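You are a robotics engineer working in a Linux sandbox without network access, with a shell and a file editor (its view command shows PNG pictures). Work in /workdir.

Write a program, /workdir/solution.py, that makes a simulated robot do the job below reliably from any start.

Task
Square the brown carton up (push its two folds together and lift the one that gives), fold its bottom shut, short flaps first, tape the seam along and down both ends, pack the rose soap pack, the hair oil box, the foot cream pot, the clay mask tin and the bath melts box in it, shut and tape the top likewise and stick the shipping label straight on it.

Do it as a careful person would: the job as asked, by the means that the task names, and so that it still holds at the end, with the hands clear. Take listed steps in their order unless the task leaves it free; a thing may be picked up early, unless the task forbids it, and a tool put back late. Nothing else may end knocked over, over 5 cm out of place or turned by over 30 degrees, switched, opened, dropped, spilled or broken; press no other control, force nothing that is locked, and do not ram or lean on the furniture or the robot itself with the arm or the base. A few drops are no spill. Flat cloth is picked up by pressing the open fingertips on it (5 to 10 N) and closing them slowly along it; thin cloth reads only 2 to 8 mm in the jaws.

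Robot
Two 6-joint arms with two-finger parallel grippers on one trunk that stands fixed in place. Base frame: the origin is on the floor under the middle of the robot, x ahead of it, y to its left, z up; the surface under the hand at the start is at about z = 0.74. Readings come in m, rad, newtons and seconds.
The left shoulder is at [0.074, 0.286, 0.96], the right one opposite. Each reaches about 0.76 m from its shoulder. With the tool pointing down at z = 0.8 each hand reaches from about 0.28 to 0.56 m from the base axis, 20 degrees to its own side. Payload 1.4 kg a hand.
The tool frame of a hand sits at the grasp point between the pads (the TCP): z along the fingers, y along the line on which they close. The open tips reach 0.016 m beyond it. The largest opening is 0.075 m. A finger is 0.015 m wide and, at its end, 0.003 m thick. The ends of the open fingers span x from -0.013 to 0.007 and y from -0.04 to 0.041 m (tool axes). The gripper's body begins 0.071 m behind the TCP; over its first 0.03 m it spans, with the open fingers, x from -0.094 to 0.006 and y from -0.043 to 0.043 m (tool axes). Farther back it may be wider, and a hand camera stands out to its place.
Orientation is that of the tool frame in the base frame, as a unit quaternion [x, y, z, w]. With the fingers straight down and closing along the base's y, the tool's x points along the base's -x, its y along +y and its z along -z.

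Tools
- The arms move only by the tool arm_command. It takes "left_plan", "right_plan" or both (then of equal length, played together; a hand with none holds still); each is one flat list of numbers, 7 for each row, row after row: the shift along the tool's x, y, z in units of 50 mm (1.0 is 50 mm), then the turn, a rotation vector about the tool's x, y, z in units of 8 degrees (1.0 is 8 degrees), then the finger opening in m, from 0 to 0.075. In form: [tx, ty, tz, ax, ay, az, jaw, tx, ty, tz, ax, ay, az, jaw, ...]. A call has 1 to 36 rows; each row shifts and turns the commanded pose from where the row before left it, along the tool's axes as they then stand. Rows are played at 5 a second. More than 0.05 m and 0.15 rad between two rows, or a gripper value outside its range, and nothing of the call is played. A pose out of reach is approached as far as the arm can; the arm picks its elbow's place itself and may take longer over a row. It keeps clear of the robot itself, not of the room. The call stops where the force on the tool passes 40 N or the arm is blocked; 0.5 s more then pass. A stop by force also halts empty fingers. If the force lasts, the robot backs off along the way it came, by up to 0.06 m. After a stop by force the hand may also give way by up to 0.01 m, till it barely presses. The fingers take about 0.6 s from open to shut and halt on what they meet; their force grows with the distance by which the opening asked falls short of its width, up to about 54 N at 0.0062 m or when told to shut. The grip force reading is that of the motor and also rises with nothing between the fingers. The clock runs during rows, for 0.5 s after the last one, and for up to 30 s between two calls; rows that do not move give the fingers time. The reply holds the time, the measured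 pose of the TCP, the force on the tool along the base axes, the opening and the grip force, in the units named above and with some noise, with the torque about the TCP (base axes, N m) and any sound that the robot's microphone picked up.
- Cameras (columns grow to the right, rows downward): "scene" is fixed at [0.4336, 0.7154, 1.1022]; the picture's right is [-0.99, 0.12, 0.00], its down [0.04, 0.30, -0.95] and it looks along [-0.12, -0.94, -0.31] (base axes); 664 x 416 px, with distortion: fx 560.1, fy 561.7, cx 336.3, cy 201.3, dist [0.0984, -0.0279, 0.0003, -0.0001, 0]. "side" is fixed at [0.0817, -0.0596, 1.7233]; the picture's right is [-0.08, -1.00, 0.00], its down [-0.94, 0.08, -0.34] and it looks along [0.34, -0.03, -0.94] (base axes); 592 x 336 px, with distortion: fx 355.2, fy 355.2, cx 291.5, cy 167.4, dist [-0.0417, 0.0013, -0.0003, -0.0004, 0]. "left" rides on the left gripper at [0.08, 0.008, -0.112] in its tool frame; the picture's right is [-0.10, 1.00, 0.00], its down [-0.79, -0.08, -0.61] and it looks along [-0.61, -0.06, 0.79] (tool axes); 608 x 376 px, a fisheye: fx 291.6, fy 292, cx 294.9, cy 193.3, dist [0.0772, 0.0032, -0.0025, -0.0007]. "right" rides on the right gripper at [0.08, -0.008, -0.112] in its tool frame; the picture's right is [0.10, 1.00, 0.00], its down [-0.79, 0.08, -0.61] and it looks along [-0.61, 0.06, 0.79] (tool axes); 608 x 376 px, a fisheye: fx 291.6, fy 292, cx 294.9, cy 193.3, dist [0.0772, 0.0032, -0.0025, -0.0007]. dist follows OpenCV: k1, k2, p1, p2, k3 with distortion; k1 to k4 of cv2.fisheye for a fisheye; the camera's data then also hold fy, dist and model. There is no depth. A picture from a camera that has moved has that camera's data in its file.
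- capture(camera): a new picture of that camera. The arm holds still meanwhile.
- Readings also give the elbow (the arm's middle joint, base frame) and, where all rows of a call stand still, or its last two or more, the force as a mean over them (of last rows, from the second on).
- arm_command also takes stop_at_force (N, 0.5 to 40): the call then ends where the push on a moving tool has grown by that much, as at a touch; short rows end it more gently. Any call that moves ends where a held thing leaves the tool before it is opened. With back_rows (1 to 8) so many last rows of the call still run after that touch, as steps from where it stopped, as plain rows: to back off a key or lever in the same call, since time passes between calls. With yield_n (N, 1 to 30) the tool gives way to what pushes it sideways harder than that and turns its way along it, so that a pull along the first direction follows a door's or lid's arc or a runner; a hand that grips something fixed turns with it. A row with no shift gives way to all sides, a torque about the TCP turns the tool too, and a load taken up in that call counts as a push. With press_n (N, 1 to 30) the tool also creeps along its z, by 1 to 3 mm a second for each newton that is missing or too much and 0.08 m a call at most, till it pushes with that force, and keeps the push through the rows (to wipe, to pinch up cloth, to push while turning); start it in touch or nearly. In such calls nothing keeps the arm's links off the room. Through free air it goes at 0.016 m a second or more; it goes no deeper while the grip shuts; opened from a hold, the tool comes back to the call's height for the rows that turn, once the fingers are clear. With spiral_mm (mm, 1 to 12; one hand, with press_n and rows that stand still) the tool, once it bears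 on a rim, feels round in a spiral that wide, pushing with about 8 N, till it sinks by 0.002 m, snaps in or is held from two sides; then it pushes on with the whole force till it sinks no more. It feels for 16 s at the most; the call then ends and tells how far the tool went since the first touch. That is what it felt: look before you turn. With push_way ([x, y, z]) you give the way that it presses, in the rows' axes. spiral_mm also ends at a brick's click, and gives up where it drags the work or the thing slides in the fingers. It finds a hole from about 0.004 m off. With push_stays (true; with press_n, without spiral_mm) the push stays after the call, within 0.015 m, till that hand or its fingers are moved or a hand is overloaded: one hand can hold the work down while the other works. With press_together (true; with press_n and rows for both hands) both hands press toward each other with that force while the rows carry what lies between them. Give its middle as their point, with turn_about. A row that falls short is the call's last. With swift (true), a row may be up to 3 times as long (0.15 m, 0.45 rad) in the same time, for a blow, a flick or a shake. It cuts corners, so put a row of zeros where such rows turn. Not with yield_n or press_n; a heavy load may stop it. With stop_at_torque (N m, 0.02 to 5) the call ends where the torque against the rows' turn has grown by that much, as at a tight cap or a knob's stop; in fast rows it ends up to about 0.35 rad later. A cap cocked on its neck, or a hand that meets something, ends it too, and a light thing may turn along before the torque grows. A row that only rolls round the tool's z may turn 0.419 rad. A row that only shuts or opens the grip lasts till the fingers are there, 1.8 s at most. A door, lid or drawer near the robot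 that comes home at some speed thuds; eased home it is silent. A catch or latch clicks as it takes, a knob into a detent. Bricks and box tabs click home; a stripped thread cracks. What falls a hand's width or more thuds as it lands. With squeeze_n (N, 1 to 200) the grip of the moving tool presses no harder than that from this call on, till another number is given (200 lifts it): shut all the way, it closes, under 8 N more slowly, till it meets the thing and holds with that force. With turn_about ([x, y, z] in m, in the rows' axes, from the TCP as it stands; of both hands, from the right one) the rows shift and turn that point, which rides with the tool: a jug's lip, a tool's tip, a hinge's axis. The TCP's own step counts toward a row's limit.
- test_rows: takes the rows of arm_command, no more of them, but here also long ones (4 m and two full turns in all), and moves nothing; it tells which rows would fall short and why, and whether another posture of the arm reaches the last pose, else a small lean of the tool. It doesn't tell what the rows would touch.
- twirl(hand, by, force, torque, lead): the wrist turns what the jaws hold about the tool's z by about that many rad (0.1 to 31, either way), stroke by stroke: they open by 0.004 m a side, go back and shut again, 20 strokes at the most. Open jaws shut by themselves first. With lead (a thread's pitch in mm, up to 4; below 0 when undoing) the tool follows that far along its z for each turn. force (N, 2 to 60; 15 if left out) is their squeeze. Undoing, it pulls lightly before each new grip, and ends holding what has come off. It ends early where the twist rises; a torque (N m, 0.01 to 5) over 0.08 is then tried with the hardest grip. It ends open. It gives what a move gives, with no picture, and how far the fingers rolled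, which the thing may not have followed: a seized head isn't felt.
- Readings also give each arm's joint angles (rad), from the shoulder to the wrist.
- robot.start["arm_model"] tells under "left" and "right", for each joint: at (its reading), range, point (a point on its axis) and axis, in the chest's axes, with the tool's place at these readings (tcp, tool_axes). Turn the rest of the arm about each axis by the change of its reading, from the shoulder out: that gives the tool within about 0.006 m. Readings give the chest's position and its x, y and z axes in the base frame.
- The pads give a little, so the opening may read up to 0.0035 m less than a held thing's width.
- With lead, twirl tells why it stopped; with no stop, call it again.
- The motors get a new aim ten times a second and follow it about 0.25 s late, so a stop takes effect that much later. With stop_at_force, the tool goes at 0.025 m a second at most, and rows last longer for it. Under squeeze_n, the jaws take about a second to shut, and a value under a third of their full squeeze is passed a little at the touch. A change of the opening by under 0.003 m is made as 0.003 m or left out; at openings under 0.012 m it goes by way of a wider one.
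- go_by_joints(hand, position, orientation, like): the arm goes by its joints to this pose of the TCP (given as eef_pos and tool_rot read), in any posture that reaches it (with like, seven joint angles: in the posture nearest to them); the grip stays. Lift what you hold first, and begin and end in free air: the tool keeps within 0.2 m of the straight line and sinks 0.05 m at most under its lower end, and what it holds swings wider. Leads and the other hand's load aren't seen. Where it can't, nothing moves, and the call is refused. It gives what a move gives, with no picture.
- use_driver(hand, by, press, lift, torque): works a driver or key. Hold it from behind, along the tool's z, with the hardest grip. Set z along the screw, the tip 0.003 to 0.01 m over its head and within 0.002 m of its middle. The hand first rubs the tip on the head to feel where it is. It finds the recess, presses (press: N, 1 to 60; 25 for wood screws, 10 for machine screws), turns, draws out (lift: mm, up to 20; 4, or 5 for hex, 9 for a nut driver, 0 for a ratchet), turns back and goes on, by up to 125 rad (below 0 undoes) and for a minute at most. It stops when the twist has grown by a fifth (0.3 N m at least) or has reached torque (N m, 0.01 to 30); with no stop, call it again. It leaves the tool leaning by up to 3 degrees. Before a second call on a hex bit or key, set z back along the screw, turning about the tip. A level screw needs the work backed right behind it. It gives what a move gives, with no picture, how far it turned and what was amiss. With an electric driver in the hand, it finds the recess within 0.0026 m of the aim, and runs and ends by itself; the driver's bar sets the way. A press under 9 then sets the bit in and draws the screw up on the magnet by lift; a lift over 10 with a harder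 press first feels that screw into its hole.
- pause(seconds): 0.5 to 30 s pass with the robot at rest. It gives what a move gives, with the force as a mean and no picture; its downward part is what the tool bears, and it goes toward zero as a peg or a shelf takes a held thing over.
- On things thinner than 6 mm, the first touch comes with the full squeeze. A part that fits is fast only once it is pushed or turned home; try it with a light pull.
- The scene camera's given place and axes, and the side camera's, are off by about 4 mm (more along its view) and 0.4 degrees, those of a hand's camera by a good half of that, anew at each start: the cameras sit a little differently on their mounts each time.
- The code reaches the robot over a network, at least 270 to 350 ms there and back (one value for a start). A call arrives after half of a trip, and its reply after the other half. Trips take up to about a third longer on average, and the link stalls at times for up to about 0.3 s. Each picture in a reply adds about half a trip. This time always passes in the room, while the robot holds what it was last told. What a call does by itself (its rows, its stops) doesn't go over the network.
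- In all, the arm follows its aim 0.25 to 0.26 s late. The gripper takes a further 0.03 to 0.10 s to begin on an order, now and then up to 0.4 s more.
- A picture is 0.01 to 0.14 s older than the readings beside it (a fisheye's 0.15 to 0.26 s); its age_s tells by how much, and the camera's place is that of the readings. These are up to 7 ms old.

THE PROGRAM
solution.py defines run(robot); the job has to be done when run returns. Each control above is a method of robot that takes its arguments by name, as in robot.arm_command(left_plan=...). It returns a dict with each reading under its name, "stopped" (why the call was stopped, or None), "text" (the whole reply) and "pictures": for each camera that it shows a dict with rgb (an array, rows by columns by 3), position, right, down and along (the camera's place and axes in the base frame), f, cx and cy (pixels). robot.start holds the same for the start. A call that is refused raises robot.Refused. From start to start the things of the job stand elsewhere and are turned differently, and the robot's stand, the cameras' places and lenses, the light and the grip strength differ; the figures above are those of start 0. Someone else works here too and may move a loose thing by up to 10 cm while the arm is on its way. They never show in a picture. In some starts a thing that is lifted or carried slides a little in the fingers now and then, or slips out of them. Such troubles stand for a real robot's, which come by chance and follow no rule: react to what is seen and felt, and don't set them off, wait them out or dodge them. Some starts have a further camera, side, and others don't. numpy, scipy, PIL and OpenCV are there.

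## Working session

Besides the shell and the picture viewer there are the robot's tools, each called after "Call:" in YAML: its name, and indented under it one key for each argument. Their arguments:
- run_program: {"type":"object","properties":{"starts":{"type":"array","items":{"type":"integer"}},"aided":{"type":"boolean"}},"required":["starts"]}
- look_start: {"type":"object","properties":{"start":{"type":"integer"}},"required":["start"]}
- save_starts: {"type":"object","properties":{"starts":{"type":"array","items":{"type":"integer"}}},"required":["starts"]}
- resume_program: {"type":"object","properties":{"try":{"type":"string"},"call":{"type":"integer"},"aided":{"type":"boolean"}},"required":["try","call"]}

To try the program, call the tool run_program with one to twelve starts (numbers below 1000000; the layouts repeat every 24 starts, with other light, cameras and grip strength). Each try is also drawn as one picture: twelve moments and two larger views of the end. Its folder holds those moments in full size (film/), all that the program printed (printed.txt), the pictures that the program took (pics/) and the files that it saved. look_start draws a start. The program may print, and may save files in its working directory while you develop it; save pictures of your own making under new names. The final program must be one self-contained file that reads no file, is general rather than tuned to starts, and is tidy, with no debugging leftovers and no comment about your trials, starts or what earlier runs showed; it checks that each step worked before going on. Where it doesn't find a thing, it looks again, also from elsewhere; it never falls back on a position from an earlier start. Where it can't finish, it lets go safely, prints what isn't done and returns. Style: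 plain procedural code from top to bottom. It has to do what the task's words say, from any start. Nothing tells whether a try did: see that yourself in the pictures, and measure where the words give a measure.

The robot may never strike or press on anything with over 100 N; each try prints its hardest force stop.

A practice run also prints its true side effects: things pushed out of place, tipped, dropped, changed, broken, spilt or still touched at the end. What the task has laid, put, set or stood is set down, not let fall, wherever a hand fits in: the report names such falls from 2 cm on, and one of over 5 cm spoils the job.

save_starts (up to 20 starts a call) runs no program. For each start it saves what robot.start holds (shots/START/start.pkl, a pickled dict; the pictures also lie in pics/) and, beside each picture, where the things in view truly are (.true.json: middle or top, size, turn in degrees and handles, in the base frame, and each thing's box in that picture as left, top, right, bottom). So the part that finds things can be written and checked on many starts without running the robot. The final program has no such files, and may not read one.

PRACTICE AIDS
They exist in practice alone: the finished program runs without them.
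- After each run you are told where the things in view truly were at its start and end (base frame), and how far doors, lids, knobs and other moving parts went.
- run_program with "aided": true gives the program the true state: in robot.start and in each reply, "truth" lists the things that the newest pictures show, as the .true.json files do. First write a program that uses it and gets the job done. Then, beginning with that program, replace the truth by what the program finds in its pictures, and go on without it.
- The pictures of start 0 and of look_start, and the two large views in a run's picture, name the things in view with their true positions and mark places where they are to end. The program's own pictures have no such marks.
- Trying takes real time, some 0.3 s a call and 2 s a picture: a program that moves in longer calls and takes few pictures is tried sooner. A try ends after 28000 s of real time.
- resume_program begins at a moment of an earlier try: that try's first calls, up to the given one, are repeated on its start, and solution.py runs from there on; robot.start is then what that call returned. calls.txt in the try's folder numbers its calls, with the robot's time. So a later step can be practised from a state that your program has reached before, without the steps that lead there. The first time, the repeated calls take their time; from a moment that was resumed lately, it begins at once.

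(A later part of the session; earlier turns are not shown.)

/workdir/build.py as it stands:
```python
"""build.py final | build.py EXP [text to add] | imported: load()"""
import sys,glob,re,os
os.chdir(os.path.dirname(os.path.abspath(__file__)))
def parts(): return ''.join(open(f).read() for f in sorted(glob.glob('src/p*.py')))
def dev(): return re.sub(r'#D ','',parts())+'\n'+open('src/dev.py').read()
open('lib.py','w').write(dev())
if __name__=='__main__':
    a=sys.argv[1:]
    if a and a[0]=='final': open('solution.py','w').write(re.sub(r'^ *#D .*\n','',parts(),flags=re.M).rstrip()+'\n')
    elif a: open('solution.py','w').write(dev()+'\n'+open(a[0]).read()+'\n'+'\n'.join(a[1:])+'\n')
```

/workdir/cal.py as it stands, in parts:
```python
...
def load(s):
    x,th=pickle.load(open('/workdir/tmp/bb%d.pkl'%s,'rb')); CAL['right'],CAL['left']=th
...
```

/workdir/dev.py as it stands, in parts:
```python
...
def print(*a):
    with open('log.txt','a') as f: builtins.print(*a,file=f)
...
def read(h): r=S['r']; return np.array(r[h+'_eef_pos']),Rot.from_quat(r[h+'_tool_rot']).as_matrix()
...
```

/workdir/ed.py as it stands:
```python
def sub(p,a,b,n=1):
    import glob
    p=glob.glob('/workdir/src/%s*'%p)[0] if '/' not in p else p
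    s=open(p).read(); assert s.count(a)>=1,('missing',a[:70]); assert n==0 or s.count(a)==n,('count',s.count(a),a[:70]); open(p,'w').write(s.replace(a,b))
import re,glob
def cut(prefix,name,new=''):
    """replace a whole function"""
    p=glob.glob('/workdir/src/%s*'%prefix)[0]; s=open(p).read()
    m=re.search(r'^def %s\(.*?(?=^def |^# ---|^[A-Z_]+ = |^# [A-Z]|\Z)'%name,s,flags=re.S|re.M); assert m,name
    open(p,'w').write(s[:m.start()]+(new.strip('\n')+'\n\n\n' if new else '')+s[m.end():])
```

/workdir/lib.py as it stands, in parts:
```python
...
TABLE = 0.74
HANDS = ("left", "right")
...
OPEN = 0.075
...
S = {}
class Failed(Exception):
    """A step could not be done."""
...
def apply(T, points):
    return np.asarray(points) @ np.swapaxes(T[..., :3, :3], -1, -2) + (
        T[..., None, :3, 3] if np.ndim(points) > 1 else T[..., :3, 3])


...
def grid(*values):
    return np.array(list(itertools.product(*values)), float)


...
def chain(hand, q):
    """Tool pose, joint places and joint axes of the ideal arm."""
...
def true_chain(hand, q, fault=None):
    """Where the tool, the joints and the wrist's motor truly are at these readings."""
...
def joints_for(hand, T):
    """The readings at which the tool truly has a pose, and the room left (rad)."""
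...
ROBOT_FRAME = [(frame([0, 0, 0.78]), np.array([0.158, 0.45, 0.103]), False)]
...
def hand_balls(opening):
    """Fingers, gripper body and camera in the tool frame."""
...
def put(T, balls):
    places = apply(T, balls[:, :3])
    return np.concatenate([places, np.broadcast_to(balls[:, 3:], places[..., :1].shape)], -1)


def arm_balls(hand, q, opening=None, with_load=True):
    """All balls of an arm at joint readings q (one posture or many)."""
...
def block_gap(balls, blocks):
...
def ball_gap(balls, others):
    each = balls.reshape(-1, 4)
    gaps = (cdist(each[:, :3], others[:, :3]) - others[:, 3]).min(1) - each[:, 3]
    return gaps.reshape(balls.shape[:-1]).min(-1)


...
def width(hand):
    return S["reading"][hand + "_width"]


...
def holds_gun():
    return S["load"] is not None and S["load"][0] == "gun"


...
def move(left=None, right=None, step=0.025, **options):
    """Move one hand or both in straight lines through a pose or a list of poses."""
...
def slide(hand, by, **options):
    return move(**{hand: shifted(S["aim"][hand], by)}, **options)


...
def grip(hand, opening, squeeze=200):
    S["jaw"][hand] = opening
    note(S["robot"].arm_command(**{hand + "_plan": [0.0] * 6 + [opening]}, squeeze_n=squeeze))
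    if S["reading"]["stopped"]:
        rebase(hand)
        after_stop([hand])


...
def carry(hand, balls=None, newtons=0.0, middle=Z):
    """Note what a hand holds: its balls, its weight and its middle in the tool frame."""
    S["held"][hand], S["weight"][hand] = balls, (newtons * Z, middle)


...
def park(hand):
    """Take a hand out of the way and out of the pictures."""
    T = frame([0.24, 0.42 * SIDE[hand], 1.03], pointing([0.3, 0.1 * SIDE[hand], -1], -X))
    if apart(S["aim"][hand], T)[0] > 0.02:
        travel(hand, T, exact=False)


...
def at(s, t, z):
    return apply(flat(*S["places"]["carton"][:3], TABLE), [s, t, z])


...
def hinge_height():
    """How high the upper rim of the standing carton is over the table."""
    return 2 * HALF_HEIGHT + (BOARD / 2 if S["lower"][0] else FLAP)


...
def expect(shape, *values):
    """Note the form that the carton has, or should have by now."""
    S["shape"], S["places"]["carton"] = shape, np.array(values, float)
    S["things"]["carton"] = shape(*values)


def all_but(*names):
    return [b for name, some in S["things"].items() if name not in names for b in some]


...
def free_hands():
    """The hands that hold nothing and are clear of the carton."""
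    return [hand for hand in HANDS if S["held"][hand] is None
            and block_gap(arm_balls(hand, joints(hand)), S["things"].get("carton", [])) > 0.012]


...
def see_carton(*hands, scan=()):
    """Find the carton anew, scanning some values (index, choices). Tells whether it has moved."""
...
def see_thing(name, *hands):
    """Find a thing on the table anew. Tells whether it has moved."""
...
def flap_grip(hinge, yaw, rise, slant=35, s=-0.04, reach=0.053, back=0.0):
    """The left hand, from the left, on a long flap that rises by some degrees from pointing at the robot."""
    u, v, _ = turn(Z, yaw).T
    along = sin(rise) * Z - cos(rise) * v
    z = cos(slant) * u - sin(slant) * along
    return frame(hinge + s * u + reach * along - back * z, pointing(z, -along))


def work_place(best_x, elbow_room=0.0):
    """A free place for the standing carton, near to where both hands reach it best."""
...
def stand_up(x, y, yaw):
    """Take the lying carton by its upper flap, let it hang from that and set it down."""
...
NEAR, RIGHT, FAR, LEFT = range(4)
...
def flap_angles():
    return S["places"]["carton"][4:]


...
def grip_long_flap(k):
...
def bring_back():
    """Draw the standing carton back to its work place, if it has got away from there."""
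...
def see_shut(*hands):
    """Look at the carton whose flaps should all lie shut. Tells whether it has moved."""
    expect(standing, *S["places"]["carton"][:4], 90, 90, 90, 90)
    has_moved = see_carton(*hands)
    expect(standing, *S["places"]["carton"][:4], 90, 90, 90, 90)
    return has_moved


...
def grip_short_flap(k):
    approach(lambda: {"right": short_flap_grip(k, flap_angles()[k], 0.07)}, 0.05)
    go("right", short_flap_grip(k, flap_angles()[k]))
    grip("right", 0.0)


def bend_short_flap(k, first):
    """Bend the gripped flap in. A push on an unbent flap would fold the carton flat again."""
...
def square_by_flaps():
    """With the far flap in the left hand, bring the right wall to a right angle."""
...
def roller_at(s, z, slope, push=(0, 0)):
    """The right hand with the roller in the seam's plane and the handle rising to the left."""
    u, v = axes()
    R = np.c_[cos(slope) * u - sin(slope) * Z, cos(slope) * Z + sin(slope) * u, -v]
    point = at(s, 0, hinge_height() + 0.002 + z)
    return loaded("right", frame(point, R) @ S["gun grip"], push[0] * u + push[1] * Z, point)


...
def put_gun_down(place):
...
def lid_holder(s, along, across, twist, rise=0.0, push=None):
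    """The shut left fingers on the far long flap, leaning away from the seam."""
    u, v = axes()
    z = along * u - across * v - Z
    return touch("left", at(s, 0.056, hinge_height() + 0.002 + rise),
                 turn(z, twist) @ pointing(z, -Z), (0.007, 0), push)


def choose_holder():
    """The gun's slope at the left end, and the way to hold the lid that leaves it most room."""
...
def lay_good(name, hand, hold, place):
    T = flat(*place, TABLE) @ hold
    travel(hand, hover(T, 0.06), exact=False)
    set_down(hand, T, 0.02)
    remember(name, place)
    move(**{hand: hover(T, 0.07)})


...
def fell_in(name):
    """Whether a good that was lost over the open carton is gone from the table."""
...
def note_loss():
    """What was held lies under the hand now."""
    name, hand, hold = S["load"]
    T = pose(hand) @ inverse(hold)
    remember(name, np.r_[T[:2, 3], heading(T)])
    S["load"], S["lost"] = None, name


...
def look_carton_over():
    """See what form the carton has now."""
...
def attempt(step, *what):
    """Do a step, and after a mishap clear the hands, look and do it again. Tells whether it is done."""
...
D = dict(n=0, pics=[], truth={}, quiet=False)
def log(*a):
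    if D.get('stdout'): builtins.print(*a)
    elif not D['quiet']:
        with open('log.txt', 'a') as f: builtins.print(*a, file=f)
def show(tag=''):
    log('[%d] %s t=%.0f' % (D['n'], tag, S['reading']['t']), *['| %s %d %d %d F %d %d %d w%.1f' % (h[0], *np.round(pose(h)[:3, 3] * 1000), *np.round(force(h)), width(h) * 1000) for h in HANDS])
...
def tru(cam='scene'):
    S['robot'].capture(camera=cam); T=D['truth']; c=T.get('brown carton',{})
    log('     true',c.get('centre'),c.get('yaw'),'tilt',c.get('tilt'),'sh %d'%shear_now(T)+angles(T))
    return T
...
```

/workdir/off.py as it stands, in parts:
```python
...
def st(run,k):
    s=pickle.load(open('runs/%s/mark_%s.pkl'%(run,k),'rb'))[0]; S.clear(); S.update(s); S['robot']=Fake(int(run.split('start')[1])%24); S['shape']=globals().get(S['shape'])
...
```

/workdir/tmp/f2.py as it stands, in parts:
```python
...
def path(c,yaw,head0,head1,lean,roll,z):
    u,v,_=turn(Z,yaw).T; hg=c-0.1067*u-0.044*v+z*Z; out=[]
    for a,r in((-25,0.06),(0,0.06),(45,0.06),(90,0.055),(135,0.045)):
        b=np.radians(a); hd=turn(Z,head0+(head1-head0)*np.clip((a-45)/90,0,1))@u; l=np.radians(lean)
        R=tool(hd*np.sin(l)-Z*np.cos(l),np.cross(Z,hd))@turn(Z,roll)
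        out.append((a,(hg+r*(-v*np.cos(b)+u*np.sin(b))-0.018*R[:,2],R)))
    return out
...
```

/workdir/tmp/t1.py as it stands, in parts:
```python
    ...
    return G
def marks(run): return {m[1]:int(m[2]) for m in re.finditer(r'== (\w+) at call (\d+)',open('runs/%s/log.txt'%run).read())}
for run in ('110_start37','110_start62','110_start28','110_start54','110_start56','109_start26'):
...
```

```bash
cd /workdir; cat > e1.py <<'E'
from ed import sub,cut
sub('p9b_','''    move(left=flap_grip(end + 0.06 * Z, yaw, 110, slant), step=0.02)
    move(left=[flap_grip(end + 0.03 * Z, yaw, 103, slant), flap_grip(end + 0.01 * Z, yaw, 95, slant),
               flap_grip(end, yaw, 90, slant)], step=0.012)
    #D show("down"); tru()
    expect(standing, x, y, yaw, shear, 0, 0, 0, 0)
    try:
        see_carton("left")
    except Failed:
        expect(lying, *before)
        raise Failed("the carton has not stood up") from None
''','''    S["other form"] = lying, *before
    for high, tipped in ((0.06, 20), (0.04, 4)):
        move(left=flap_grip(end + high * Z, yaw, 90 + tipped, slant), step=0.02)
        move(left=[flap_grip(end + up * Z, yaw, 90 + part * tipped, slant)
                   for up, part in ((0.03, 0.65), (0.01, 0.25), (0, 0))], step=0.012)
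        #D show("down"); tru()
        expect(standing, x, y, yaw, shear, 0, 0, 0, 0)
        with contextlib.suppress(Failed):
            see_carton("left")
            del S["other form"]
            return
    raise Failed("the carton has not stood up")
''')
sub('p9c_','''        stand_up(*work_place(0.38))
        grip_short_flap(RIGHT)
        square_by_flaps()
        bend_short_flap(RIGHT, 22)
''','''        stand_up(*work_place(0.38))
    elif abs(S["places"]["carton"][3] - 90) > 5 and flap_angles()[RIGHT] < 15:
        grip_long_flap(FAR)
    if width("left") > S["jaw"]["left"] + 0.0012:
        grip_short_flap(RIGHT)
        square_by_flaps()
        bend_short_flap(RIGHT, 22)
''')
cut('p9z_','clear_hands','''def let_go(hand):
    carry(hand)
    if hand not in free_hands() or width(hand) > S["jaw"][hand] + 0.0012:
        grip(hand, min(OPEN, width(hand) + 0.01))
        with contextlib.suppress(Failed):
            slide(hand, -0.06 * S["aim"][hand][:3, 2])


def clear_hands():
    """Put back what is held, let go of everything and draw both hands back."""
    if holds_gun():
        with contextlib.suppress(Failed):
            let_go("left")
            park("left")
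        put_gun_down(S["places"]["gun"])
    elif S["load"]:
        lay_good(*S["load"], S["places"][S["load"][0]])
    for hand in HANDS:
        let_go(hand)
    for hand in HANDS:
        park(hand)
''')
cut('p9z_','look_carton_over','''def look_carton_over():
    """See what form the carton has now. After a mishap in standing it up, it may stand or lie."""
    try:
        if S["taped"]:
            see_shut()
        elif S["shape"] is standing:
            shears = [(3, range(60, 112, 6))] * (not S["lower"][0])
            see_carton(scan=shears + [(k, range(-45, 92, 8)) for k in range(4, 8)])
        elif S["shape"] is lying:
            see_carton(scan=[(3, range(2, 112, 5))])
    except Failed:
        if "other form" in S:
            form, S["other form"] = S["other form"], (S["shape"], *S["places"]["carton"])
            expect(*form)
        raise
    S.pop("other form", None)
''')
cut('p9z_','attempt','''def attempt(step, *what):
    """Do a step, and after a mishap clear the hands, look and do it again. Tells whether it is done."""
    mishaps = 0
    while mishaps < 6:
        try:
            if step is not clear_hands:
                if mishaps:
                    clear_hands()
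                    look_carton_over()
                bring_back()
            step(*what)
            return True
        except (Failed, S["robot"].Refused) as trouble:
            print("Trouble: %s." % trouble)
            #D log("TROUBLE [%d]" % D["n"], trouble); tru()
            mishaps += 0.3 if isinstance(trouble, Slipped) else 1
            if isinstance(trouble, Slipped):
                note_loss()
    return False
''')
sub('p9f_','''    if name not in S["things"] or fell_in(name):
        return
''','''    if name not in S["things"] or fell_in(name):
        return
    if S["lost"] == name:
        see_thing(name)
''')
sub('p9f_','''    """Bring the goods that the standing carton would cut off to better places."""
''','''    """Bring the goods that the standing carton would cut off to better places."""
    if S["lost"]:
        see_thing(S["lost"])
''')
E
python3 e1.py; python3 build.py; cat > g90.py <<'E'
from off import *
import os
def score_all(options,slopes=(33,24,15),ER=0.072):
    q, room = joints_for("left", np.array([lid_holder(*how) for how in options]))
    left, found = arm_balls("left", q, 0.0), []
    elbow=np.c_[true_chain('left',q)[1][:,2],np.full(len(q),ER)][:,None]
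    room = np.minimum(0.2 * room, block_gap(left, all_but("carton")) + 0.005)
    for slope in slopes:
        poses = np.array([roller_at(s, z, slope) for s, z in ((-0.085, 0.012), (-0.125, 0.012), (-0.125, -0.05))]
                         + [roller_at(-0.115, -0.05, 54)])
        right, spare = joints_for("right", poses)
        arm, laden = (arm_balls("right", right, with_load=load).reshape(-1, 4) for load in (False, True))
        parts=np.array([room, ball_gap(left, laden), ball_gap(left, arm) - 0.02, ball_gap(elbow,arm)-0.02])
        score = parts.min(0)
        cap=min(0.2 * spare.min(), block_gap(arm, ROBOT_FRAME) + 0.015, 0.025)
        i=score.argmax()
        found.append((round(1000*min(score[i],cap)), slope, options[i].tolist(),np.round(1000*parts[:,i]).astype(int).tolist(),round(1000*cap)))
    return found
old=grid([-0.02, -0.05, -0.085], [0.8, 1.3], [0.6, 1.0, 1.4], [0, -25, -50])
new=grid([-0.02, -0.05, -0.085], [0.4,0.8, 1.3,1.8], [0.6, 1.0, 1.4,1.9], [25,0, -25, -50])
for run,k in (('113_start90',15),('113_start74',15),('113_start78',5),('111_start57',15),('111_start73',5),('111_start73',15),('113_start85',15),('111_start64',15),('111_start80',15)):
    st(run,'end%d'%k)
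    if run=='113_start90': expect(standing,0.441,-0.249,-63.4,91,90,90,90,90); expect(standing,*at(0.0027,0,0)[:2],-63.4,91,90,90,90,90)
    print(run,k,S['places']['carton'][:3])
    for o in (old,new):
        for f in score_all(o): print('    ',f)
E
OMP_NUM_THREADS=1 python3 g90.py
```

```text
113_start90 15 [  0.442  -0.251 -63.4  ]
     (4, 33, [-0.085, 1.3, 0.6, -50.0], [69, 15, 4, 16], 25)
     (12, 24, [-0.085, 1.3, 0.6, -25.0], [64, 18, 12, 22], 24)
     (-18, 15, [-0.085, 1.3, 1.0, -25.0], [31, 22, 32, 19], -18)
     (13, 33, [-0.085, 1.8, 1.0, -50.0], [54, 18, 13, 19], 25)
     (15, 24, [-0.085, 1.8, 1.0, -50.0], [54, 25, 15, 18], 24)
     (-18, 15, [-0.085, 1.8, 1.0, -25.0], [43, 23, 31, 46], -18)
113_start74 15 [  0.449  -0.25  -59.704]
     (13, 33, [-0.085, 1.3, 0.6, -50.0], [88, 16, 13, 25], 25)
     (17, 24, [-0.085, 1.3, 0.6, -25.0], [62, 18, 17, 27], 22)
     (-20, 15, [-0.085, 1.3, 1.0, -25.0], [35, 22, 39, 22], -20)
     (23, 33, [-0.085, 1.8, 1.0, -50.0], [73, 25, 23, 29], 25)
     (22, 24, [-0.085, 1.8, 1.0, -50.0], [73, 25, 24, 24], 22)
     (-20, 15, [-0.085, 1.8, 1.4, -25.0], [25, 23, 46, 34], -20)
113_start78 5 [  0.464  -0.178 -54.086]
     (13, 33, [-0.085, 1.3, 0.6, -50.0], [151, 16, 13, 23], 25)
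     (11, 24, [-0.085, 1.3, 0.6, -25.0], [139, 18, 11, 22], 25)
     (21, 15, [-0.085, 1.3, 1.0, -25.0], [125, 22, 33, 21], 25)
     (23, 33, [-0.085, 1.8, 1.0, -50.0], [134, 23, 23, 27], 25)
     (20, 24, [-0.085, 1.8, 1.0, -50.0], [134, 25, 20, 22], 25)
     (23, 15, [-0.085, 1.8, 1.4, -25.0], [109, 23, 41, 30], 25)
111_start57 15 [  0.427  -0.199 -64.519]
     (-2, 33, [-0.085, 1.3, 0.6, -50.0], [115, 16, -2, 5], 25)
     (18, 24, [-0.085, 1.3, 0.6, -25.0], [119, 18, 19, 25], 21)
     (-21, 15, [-0.085, 1.3, 1.0, -25.0], [83, 22, 21, 35], -21)
     (4, 33, [-0.085, 1.8, 1.9, 25.0], [29, 11, 4, 4], 25)
     (20, 24, [-0.085, 1.8, 1.4, 0.0], [46, 20, 20, 22], 21)
     (-21, 15, [-0.085, 1.8, 1.4, -25.0], [77, 23, 25, 39], -21)
111_start73 5 [  0.466  -0.161 -57.658]
     (-17, 33, [-0.085, 1.3, 0.6, -50.0], [135, -7, -17, -15], 25)
     (-14, 24, [-0.085, 1.3, 0.6, -25.0], [146, 6, -14, -13], 25)
     (6, 15, [-0.085, 1.3, 0.6, -25.0], [146, 18, 6, 7], 25)
     (-11, 33, [-0.085, 1.8, 0.6, -50.0], [140, -10, -11, 4], 25)
     (-11, 24, [-0.085, 1.8, 1.4, 0.0], [101, 10, -10, -11], 25)
     (10, 15, [-0.085, 1.8, 1.0, -25.0], [123, 23, 12, 10], 25)
111_start73 15 [  0.449  -0.213 -60.337]
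     (7, 33, [-0.085, 1.3, 0.6, -50.0], [134, 16, 7, 17], 25)
     (18, 24, [-0.085, 1.3, 0.6, -25.0], [151, 18, 21, 28], 22)
     (-19, 15, [-0.085, 1.3, 1.0, -25.0], [92, 22, 37, 33], -19)
     (14, 33, [-0.085, 1.8, 1.0, -50.0], [131, 18, 14, 19], 25)
     (22, 24, [-0.085, 1.8, 1.0, -50.0], [131, 25, 23, 22], 22)
     (-19, 15, [-0.085, 1.8, 1.4, -50.0], [96, 25, 35, 25], -19)
113_start85 15 [  0.431  -0.224 -62.407]
     (6, 33, [-0.085, 1.3, 1.0, -25.0], [17, 19, 6, 9], 25)
     (18, 24, [-0.085, 1.3, 0.6, -25.0], [27, 18, 20, 32], 22)
     (-19, 15, [-0.085, 1.3, 1.0, -50.0], [35, 25, 34, 23], -19)
     (13, 33, [-0.085, 1.8, 1.0, -50.0], [21, 22, 13, 22], 25)
     (21, 24, [-0.085, 1.8, 1.0, -50.0], [21, 25, 21, 25], 22)
     (-19, 15, [-0.085, 1.3, 1.0, -50.0], [35, 25, 34, 23], -19)
111_start64 15 [  0.416  -0.181 -63.079]
     (3, 33, [-0.085, 1.3, 0.6, -50.0], [127, 16, 3, 11], 25)
     (15, 24, [-0.085, 1.3, 0.6, -25.0], [106, 18, 15, 32], 15)
     (-17, 15, [-0.085, 1.3, 0.6, -25.0], [106, 18, 16, 62], -17)
     (7, 33, [-0.085, 1.8, 1.9, 25.0], [41, 11, 7, 8], 25)
     (15, 24, [-0.085, 1.8, 1.0, -50.0], [104, 25, 20, 23], 15)
     (-17, 15, [-0.085, 1.8, 1.0, -25.0], [88, 23, 18, 64], -17)
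111_start80 15 [  0.402  -0.199 -61.765]
     (18, 33, [-0.085, 1.3, 1.0, -25.0], [131, 22, 25, 28], 18)
     (3, 24, [-0.085, 1.3, 1.0, -50.0], [128, 25, 38, 32], 3)
     (-16, 15, [-0.05, 1.3, 1.0, -25.0], [135, 32, 31, 50], -16)
     (18, 33, [-0.085, 1.8, 1.0, -50.0], [134, 25, 27, 35], 18)
     (3, 24, [-0.05, 1.8, 1.0, -25.0], [144, 28, 32, 34], 3)
     (-16, 15, [-0.05, 1.8, 1.4, -25.0], [113, 33, 35, 54], -16)
```

```bash
cd /workdir; cat > g90.py <<'E'
from off import *
import os
acc,ref=pickle.load(open('tmp/meet.pkl','rb'))
def d(r,pt=(-0.1,0.02,-0.08)): return np.linalg.norm(apply(chain('right',r[2])[0],np.array(pt))-chain('left',r[4])[1][2])
per={}
for r in acc: per.setdefault(r[0],[]).append(d(r))
print(sorted((round(1000*min(v)),k) for k,v in per.items())[:14])
print([(r[0][-2:],r[1],round(1000*d(r))) for r in ref])
def rail(how,slope):
    q=joints_for('left',lid_holder(*how))[0]
    poses = np.array([roller_at(s, z, slope) for s, z in ((-0.085, 0.012), (-0.125, 0.012), (-0.125, -0.05))]+ [roller_at(-0.115, -0.05, 54)])
    right=joints_for('right',poses)[0]
    return np.round(1000*np.linalg.norm(apply(chain('right',right)[0],np.array([-0.1,0.02,-0.08]))-chain('left',q)[1][2],axis=-1))
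for run,k in (('113_start90',15),('113_start74',15),('113_start78',5),('111_start57',15),('111_start73',5)):
    st(run,'end%d'%k)
    if run=='113_start90': expect(standing,0.442,-0.251,-63.4,91,90,90,90,90)
    print(run,[l.strip()[:200] for l in open('runs/%s/log.txt'%run) if l.startswith('holder')][int(k==15)])
    for how in ([-0.085,1.3,1.0,-50],[-0.085,1.3,0.6,-50],[-0.085,1.3,0.6,-25],[-0.085,1.3,1.0,-25],[-0.085,1.55,0.8,-50],[-0.085,1.55,0.8,-35]):
        print('   ',how,[rail(how,s) for s in (33,24)], 'shell %.3f'%(put(lid_holder(*how),hand_balls(0.0))[:,2]-hand_balls(0.0)[:,3]-TABLE-hinge_height())[hand_balls(0.0)[:,2]<-0.02].min())
E
OMP_NUM_THREADS=1 python3 g90.py
```

```text
[(87, '113_start90'), (96, '111_start73'), (98, '111_start82'), (98, '113_start78'), (99, '110_start65'), (99, '113_start74'), (100, '109_start29'), (100, '111_start55'), (101, '107_start21'), (101, '111_start80'), (102, '109_start26'), (102, '113_start77'), (103, '109_start35'), (103, '110_start66')]
[('65', 896, 96), ('65', 898, 96), ('65', 900, 96), ('65', 902, 96), ('65', 904, 93), ('74', 857, 94), ('74', 859, 94), ('74', 861, 99), ('78', 322, 88), ('78', 324, 88), ('78', 326, 89), ('78', 328, 86), ('90', 768, 72), ('90', 770, 72), ('90', 772, 72), ('90', 774, 72), ('90', 776, 72), ('90', 778, 72), ('90', 780, 72), ('90', 782, 78), ('90', 784, 78), ('90', 786, 78), ('90', 788, 78), ('90', 790, 78), ('90', 792, 78), ('90', 794, 78), ('90', 796, 78), ('90', 798, 78), ('90', 800, 78)]
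113_start90 holder [(0.01, 33, array([ -0.085,   1.3  ,   1.   , -50.   ])), (0.013, 24, array([ -0.085,   1.3  ,   0.6  , -25.   ])), (-0.017, 15, array([-0.02,  1.3 ,  0.6 ,  0.  ]))]
    [-0.085, 1.3, 1.0, -50] [array([115.,  86., 122., 158.]), array([116.,  98., 150., 158.])] shell 0.007
    [-0.085, 1.3, 0.6, -50] [array([138., 109., 156., 177.]), array([148., 129., 186., 177.])] shell 0.013
    [-0.085, 1.3, 0.6, -25] [array([145., 116., 166., 183.]), array([157., 138., 196., 183.])] shell -0.001
    [-0.085, 1.3, 1.0, -25] [array([123.,  94., 139., 165.]), array([131., 113., 169., 165.])] shell -0.010
    [-0.085, 1.55, 0.8, -50] [array([140., 110., 157., 179.]), array([149., 130., 186., 179.])] shell 0.004
    [-0.085, 1.55, 0.8, -35] [array([144., 115., 163., 183.]), array([155., 135., 192., 183.])] shell -0.008
113_start74 holder [(0.018, 33, array([ -0.085,   1.3  ,   1.   , -50.   ])), (0.017, 24, array([ -0.085,   1.3  ,   0.6  , -25.   ])), (-0.02, 15, array([-0.02,  1.3 ,  0.6 ,  0.  ]))]
    [-0.085, 1.3, 1.0, -50] [array([129., 104., 138., 167.]), array([132., 116., 164., 167.])] shell 0.007
    [-0.085, 1.3, 0.6, -50] [array([151., 124., 170., 185.]), array([163., 145., 200., 185.])] shell 0.013
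    [-0.085, 1.3, 0.6, -25] [array([157., 130., 179., 190.]), array([171., 153., 209., 190.])] shell -0.001
    [-0.085, 1.3, 1.0, -25] [array([137., 111., 153., 173.]), array([146., 129., 182., 173.])] shell -0.010
    [-0.085, 1.55, 0.8, -50] [array([154., 127., 172., 188.]), array([165., 147., 201., 188.])] shell 0.004
    [-0.085, 1.55, 0.8, -35] [array([158., 131., 178., 191.]), array([170., 152., 207., 191.])] shell -0.008
113_start78 holder [(0.021, 33, array([ -0.085,   1.3  ,   1.   , -50.   ])), (0.017, 24, array([ -0.085,   1.3  ,   1.   , -50.   ])), (0.025, 15, array([ -0.085,   1.3  ,   1.   , -50.   ]))]
    [-0.085, 1.3, 1.0, -50] [array([124.,  96., 137., 162.]), array([130., 113., 166., 162.])] shell 0.007
    [-0.085, 1.3, 0.6, -50] [array([145., 115., 161., 183.]), array([154., 133., 189., 183.])] shell 0.013
    [-0.085, 1.3, 0.6, -25] [array([152., 121., 167., 189.]), array([161., 139., 195., 189.])] shell -0.001
    [-0.085, 1.3, 1.0, -25] [array([132., 103., 147., 170.]), array([140., 121., 177., 170.])] shell -0.010
    [-0.085, 1.55, 0.8, -50] [array([148., 117., 162., 185.]), array([156., 135., 190., 185.])] shell 0.004
    [-0.085, 1.55, 0.8, -35] [array([152., 121., 167., 189.]), array([160., 139., 194., 189.])] shell -0.008
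111_start57 holder [(-0.001, 33, array([ -0.085,   1.3  ,   1.   , -25.   ])), (0.018, 24, array([ -0.085,   1.3  ,   0.6  , -25.   ])), (-0.021, 15, array([-0.02,  1.3 ,  0.6 ,  0.  ]))]
    [-0.085, 1.3, 1.0, -50] [array([104.,  87., 142., 133.]), array([128., 123., 182., 133.])] shell 0.007
    [-0.085, 1.3, 0.6, -50] [array([134., 114., 172., 159.]), array([159., 149., 210., 159.])] shell 0.013
    [-0.085, 1.3, 0.6, -25] [array([144., 124., 183., 168.]), array([169., 159., 221., 168.])] shell -0.001
    [-0.085, 1.3, 1.0, -25] [array([118., 100., 157., 144.]), array([143., 136., 197., 144.])] shell -0.010
    [-0.085, 1.55, 0.8, -50] [array([132., 112., 170., 158.]), array([157., 147., 208., 158.])] shell 0.004
    [-0.085, 1.55, 0.8, -35] [array([139., 119., 177., 164.]), array([164., 154., 215., 164.])] shell -0.008
111_start73 holder [(-0.014, 33, array([ -0.085,   1.3  ,   1.   , -50.   ])), (-0.01, 24, array([ -0.085,   1.3  ,   0.6  , -50.   ])), (0.007, 15, array([ -0.085,   1.3  ,   0.6  , -50.   ]))]
    [-0.085, 1.3, 1.0, -50] [array([ 83.,  60.,  86., 129.]), array([ 79.,  71., 120., 129.])] shell 0.007
    [-0.085, 1.3, 0.6, -50] [array([ 98.,  66., 111., 144.]), array([103.,  86., 144., 144.])] shell 0.013
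    [-0.085, 1.3, 0.6, -25] [array([104.,  71., 119., 150.]), array([111.,  93., 152., 150.])] shell -0.001
    [-0.085, 1.3, 1.0, -25] [array([ 85.,  56.,  95., 132.]), array([ 87.,  75., 130., 132.])] shell -0.010
    [-0.085, 1.55, 0.8, -50] [array([101.,  69., 112., 147.]), array([105.,  88., 145., 147.])] shell 0.004
    [-0.085, 1.55, 0.8, -35] [array([105.,  72., 117., 150.]), array([110.,  91., 149., 150.])] shell -0.008
```

```bash
cd /workdir; cat > e1.py <<'E'
from ed import sub,cut
sub('p9d_','''    left, found = arm_balls("left", q, 0.0), []
''','''    left, found = arm_balls("left", q, 0.0), []
    elbow = np.c_[true_chain("left", q)[1][:, 2], np.full(len(q), 0.078)][:, None]
''')
sub('p9d_','''ball_gap(left, arm) - 0.02], 0)''','''ball_gap(left, arm) - 0.02, ball_gap(elbow, arm) - 0.02], 0)''')
E
python3 e1.py; python3 build.py; cat > g90.py <<'E'
from off import *
import os
for run in sorted(glob.glob('runs/113_start*')):
  run=run[5:]
  for k in (5,15):
    if not os.path.exists('runs/%s/mark_end%d.pkl'%(run,k)): continue
    st(run,'end%d'%k)
    if run=='113_start90' and k==15: expect(standing,0.442,-0.251,-63.4,91,90,90,90,90)
    print(run,k,end=' '); r=choose_holder(); print('        ->',r)
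E
OMP_NUM_THREADS=1 python3 g90.py | tr -s ' ' | sed 's/array//g' | paste - - | cut -c1-200;  OMP_NUM_THREADS=1 timeout 570 python3 dry.py 23 18 6 2 | cut -c1-300; cat build.py; cat exp/lean.py
```

```text
113_start74 5 holder [(0.016, 33, ([ -0.085, 1.3 , 0.6 , -50. ])), (0.015, 24, ([ -0.085, 1.3 , 0.6 , -25. ])), (0.018, 15, ([ -0.085, 1.3 , 0.6 , -25. ]))]	 -> (33, ([ -0.085, 1.3 , 0.6 , -50. ]))
113_start74 15 holder [(0.013, 33, ([ -0.085, 1.3 , 0.6 , -50. ])), (0.017, 24, ([ -0.085, 1.3 , 0.6 , -25. ])), (-0.02, 15, ([-0.05, 1.3 , 0.6 , 0. ]))]	 -> (24, ([ -0.085, 1.3 , 0.6 , -25. ]))
113_start75 5 holder [(0.025, 33, ([ -0.085, 1.3 , 1. , -50. ])), (0.025, 24, ([ -0.085, 1.3 , 1. , -50. ])), (0.025, 15, ([ -0.05, 1.3 , 1. , -25. ]))]	 -> (33, ([ -0.085, 1.3 , 1. , -50. ]))
113_start75 15 holder [(0.013, 33, ([ -0.085, 1.3 , 0.6 , -50. ])), (0.007, 24, ([ -0.05, 1.3 , 0.6 , -25. ])), (-0.019, 15, ([-0.02, 0.8 , 0.6 , 0. ]))]	 -> (33, ([ -0.085, 1.3 , 0.6 , -50. ]))
113_start76 5 holder [(0.022, 33, ([ -0.085, 1.3 , 1. , -25. ])), (0.022, 24, ([ -0.085, 1.3 , 1. , -25. ])), (0.025, 15, ([ -0.085, 1.3 , 1. , -50. ]))]	 -> (33, ([ -0.085, 1.3 , 1. , -25. ]))
113_start76 15 holder [(0.011, 33, ([ -0.085, 1.3 , 0.6 , -50. ])), (0.018, 24, ([ -0.085, 1.3 , 0.6 , -25. ])), (-0.02, 15, ([-0.02, 1.3 , 0.6 , 0. ]))]	 -> (24, ([ -0.085, 1.3 , 0.6 , -25. ]))
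113_start77 5 holder [(0.016, 33, ([ -0.085, 1.3 , 0.6 , -50. ])), (0.018, 24, ([ -0.085, 1.3 , 0.6 , -25. ])), (0.022, 15, ([ -0.085, 1.3 , 1. , -25. ]))]	 -> (15, ([ -0.085, 1.3 , 1. , -25. ]))
113_start77 15 holder [(0.011, 33, ([ -0.085, 1.3 , 0.6 , -50. ])), (0.016, 24, ([ -0.085, 1.3 , 0.6 , -25. ])), (-0.015, 15, ([-0.05, 1.3 , 0.6 , 0. ]))]	 -> (24, ([ -0.085, 1.3 , 0.6 , -25. ]))
113_start78 5 holder [(0.013, 33, ([ -0.085, 1.3 , 0.6 , -50. ])), (0.011, 24, ([ -0.085, 1.3 , 0.6 , -25. ])), (0.018, 15, ([ -0.085, 1.3 , 0.6 , -25. ]))]	 -> (33, ([ -0.085, 1.3 , 0.6 , -50. ]))
113_start83 5 holder [(0.022, 33, ([ -0.085, 1.3 , 1. , -50. ])), (0.025, 24, ([ -0.085, 1.3 , 1. , -50. ])), (0.025, 15, ([ -0.085, 1.3 , 1. , -50. ]))]	 -> (33, ([ -0.085, 1.3 , 1. , -50. ]))
113_start83 15 holder [(0.011, 33, ([ -0.085, 1.3 , 0.6 , -50. ])), (0.019, 24, ([ -0.085, 1.3 , 1. , -25. ])), (-0.019, 15, ([-0.02, 0.8 , 0.6 , 0. ]))]	 -> (24, ([ -0.085, 1.3 , 1. , -25. ]))
113_start85 5 holder [(0.021, 33, ([ -0.085, 1.3 , 1. , -25. ])), (0.021, 24, ([ -0.085, 1.3 , 1. , -25. ])), (0.025, 15, ([ -0.085, 1.3 , 1. , -50. ]))]	 -> (33, ([ -0.085, 1.3 , 1. , -25. ]))
113_start85 15 holder [(0.006, 33, ([ -0.085, 1.3 , 0.6 , -50. ])), (0.018, 24, ([ -0.085, 1.3 , 0.6 , -25. ])), (-0.019, 15, ([-0.02, 1.3 , 0.6 , 0. ]))]	 -> (24, ([ -0.085, 1.3 , 0.6 , -25. ]))
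113_start86 5 holder [(0.021, 33, ([ -0.085, 1.3 , 1. , -25. ])), (0.022, 24, ([ -0.085, 1.3 , 1. , -25. ])), (0.022, 15, ([ -0.085, 1.3 , 1. , -25. ]))]	 -> (33, ([ -0.085, 1.3 , 1. , -25. ]))
113_start86 15 holder [(0.019, 33, ([ -0.085, 1.3 , 1. , -25. ])), (0.009, 24, ([ -0.085, 1.3 , 0.6 , -25. ])), (-0.017, 15, ([-0.02, 1.3 , 0.6 , 0. ]))]	 -> (33, ([ -0.085, 1.3 , 1. , -25. ]))
113_start89 5 holder [(0.025, 33, ([ -0.02, 1.3 , 1. , -25. ])), (0.025, 24, ([ -0.02, 1.3 , 1. , -25. ])), (0.025, 15, ([ -0.02, 0.8 , 0.6 , -50. ]))]	 -> (33, ([ -0.02, 1.3 , 1. , -25. ]))
113_start89 15 holder [(0.016, 33, ([ -0.02, 1.3 , 0.6 , -25. ])), (-0.002, 24, ([-0.02, 1.3 , 0.6 , 0. ])), (-0.018, 15, ([-0.02, 0.8 , 0.6 , 0. ]))]	 -> (33, ([ -0.02, 1.3 , 0.6 , -25. ]))
113_start90 5 holder [(0.025, 33, ([ -0.085, 1.3 , 1. , -50. ])), (0.025, 24, ([ -0.085, 1.3 , 1. , -50. ])), (0.025, 15, ([ -0.05, 1.3 , 1. , -25. ]))]	 -> (33, ([ -0.085, 1.3 , 1. , -50. ]))
113_start90 15 holder [(0.004, 33, ([ -0.085, 1.3 , 0.6 , -50. ])), (0.012, 24, ([ -0.085, 1.3 , 0.6 , -25. ])), (-0.018, 15, ([-0.05, 1.3 , 0.6 , 0. ]))]	 -> (24, ([ -0.085, 1.3 , 0.6 , -25. ]))
113_start93 5 holder [(0.025, 33, ([ -0.05, 0.8 , 1.4 , -50. ])), (0.025, 24, ([ -0.02, 1.3 , 1. , -25. ])), (0.025, 15, ([ -0.02, 0.8 , 0.6 , -25. ]))]	 -> (33, ([ -0.05, 0.8 , 1.4 , -50. ]))
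113_start93 15 holder [(0.021, 33, ([ -0.085, 1.3 , 1. , -25. ])), (0.003, 24, ([-0.02, 1.3 , 0.6 , 0. ])), (-0.016, 15, ([-0.02, 0.8 , 0.6 , 0. ]))]	 -> (33, ([ -0.085, 1.3 , 1. , -25. ]))
23 t=1131  g:melts 0.006 sh-r, p:soap 0.015 sh-l, p:oil 0.008 sh-l, p:cream 0.008 sh-l, p:mask 0.014 dr-l, p:mask 0.016 sh-l | crack_open l:mask-7; lean_over l:mask-4; stand_up lspare0
18 t=966  p:melts 0.009 sh-r | 
6 t=1032  p:oil 0.014 sh-l, p:mask 0.017 sh-l | grip_gun rroom-2; let_gun_go rroom-3; shut_empty rroom-3
2 t=1079  g:cream 0.018 sh-r, g:soap 0.017 dr-l, p:oil 0.017 sh-l, p:mask 0.017 sh-r, p:melts 0.014 dr-r, p:melts 0.011 sh-r | crack_open l:oil1; drag_good rspare4
"""build.py final | build.py EXP [text to add] | imported: load()"""
import sys,glob,re,os
os.chdir(os.path.dirname(os.path.abspath(__file__)))
def parts(): return ''.join(open(f).read() for f in sorted(glob.glob('src/p*.py')))
def dev(): return re.sub(r'#D ','',parts())+'\n'+open('src/dev.py').read()
open('lib.py','w').write(dev())
if __name__=='__main__':
    a=sys.argv[1:]
    if a and a[0]=='final': open('solution.py','w').write(re.sub(r'^ *#D .*\n','',parts(),flags=re.M).rstrip()+'\n')
    elif a: open('solution.py','w').write(dev()+'\n'+open(a[0]).read()+'\n'+'\n'.join(a[1:])+'\n')
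whole=run
def run(robot):
    try: whole(robot)
    finally: save_pics()

def tru(cam='scene'): return D['truth']
def wall_truth(): pass
def inspect_ends(): pass
```

```bash
cd /workdir; python3 build.py final; cp solution.py tmp/final.py; wc tmp/final.py; python3 -m pyflakes tmp/final.py 2>&1 | head; awk 'length>120{print FILENAME": "NR": "length}' tmp/final.py | head; python3 - <<'E'
import ast,re
src=open('/workdir/tmp/final.py').read(); t=ast.parse(src)
names=[n.name for n in t.body if isinstance(n,(ast.FunctionDef,ast.ClassDef))]
for n in t.body:
    if isinstance(n,ast.Assign):
        for x in ast.walk(n.targets[0]):
            if isinstance(x,ast.Name): names.append(x.id)
print([n for n in names if len(re.findall(r'\b%s\b'%n,src))<2], len(names), len(set(names)))
print([ (i+1,l.strip()) for i,l in enumerate(src.splitlines()) if '#' in l and not l.startswith('# ---')])
print(re.findall(r'.*\b(?:log|show|tru|mark|D\[|truth|open\()\b.*',src))
E
head -30 tmp/final.py; python3 build.py exp/lean.py
```

```text
  2905  15656 123528 tmp/final.py
python3.13: No module named pyflakes
[] 299 299
[(22, '# What is known of the robot and of the room, kept up to date during the job.'), (233, '# The robot and what it holds are balls (x, y, z, radius), and the things of the'), (234, '# room are blocks (frame, half sizes, whether round).'), (975, '# Colours are lists of (tone over that of the table, spread).'), (982, '# Size, whether round, and colours.'), (1131, '# Postures (degrees) that look at the table and show up the faults of each joint.'), (1157, "# An arm's faults: joint offsets, footing, camera mount, sag and play of the joints."), (1277, "# The carton's frame lies on the table under it: s (axis u) runs along it to the"), (1278, '# right, and t (axis v) across it, away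 from the robot.'), (1955, "# The gun's frame lies in its roller: x points away from the handle and y to the roll's side.")]
['    logs = np.log(cv2.GaussianBlur(pic["rgb"].astype(np.float32), (0, 0), 0.7) + 8)', '    """Marks along the edges that should show: their block, place on it and direction."""', '    """For each mark the best edge within reach pixels: its pixel, normal and weight."""', '    """The level places (x, y, yaw) at which parts (points, colours, weight) show best."""', '# Postures (degrees) that look at the table and show up the faults of each joint.', '    """The share of a shape\'s edges that the pictures show."""', '    """Where pictures show a thing: near its old place by its edges, or else by its colours too."""']
"""Square up a flat carton, shut and tape it, pack it, seal it and label it.

Poses are 4 x 4 matrices in the base frame. Lengths are in metres, and angles
in degrees except for the joints.
"""
import contextlib
import itertools
import re

import cv2
import numpy as np
from scipy.spatial.distance import cdist
from scipy.spatial.transform import Rotation

X, Y, Z = np.eye(3)
TABLE = 0.74
HANDS = ("left", "right")
OTHER = {"left": "right", "right": "left"}
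SIDE = {"left": 1, "right": -1}
OPEN = 0.075

# What is known of the robot and of the room, kept up to date during the job.
S = {}


class Failed(Exception):
    """A step could not be done."""


class Slipped(Failed):
```

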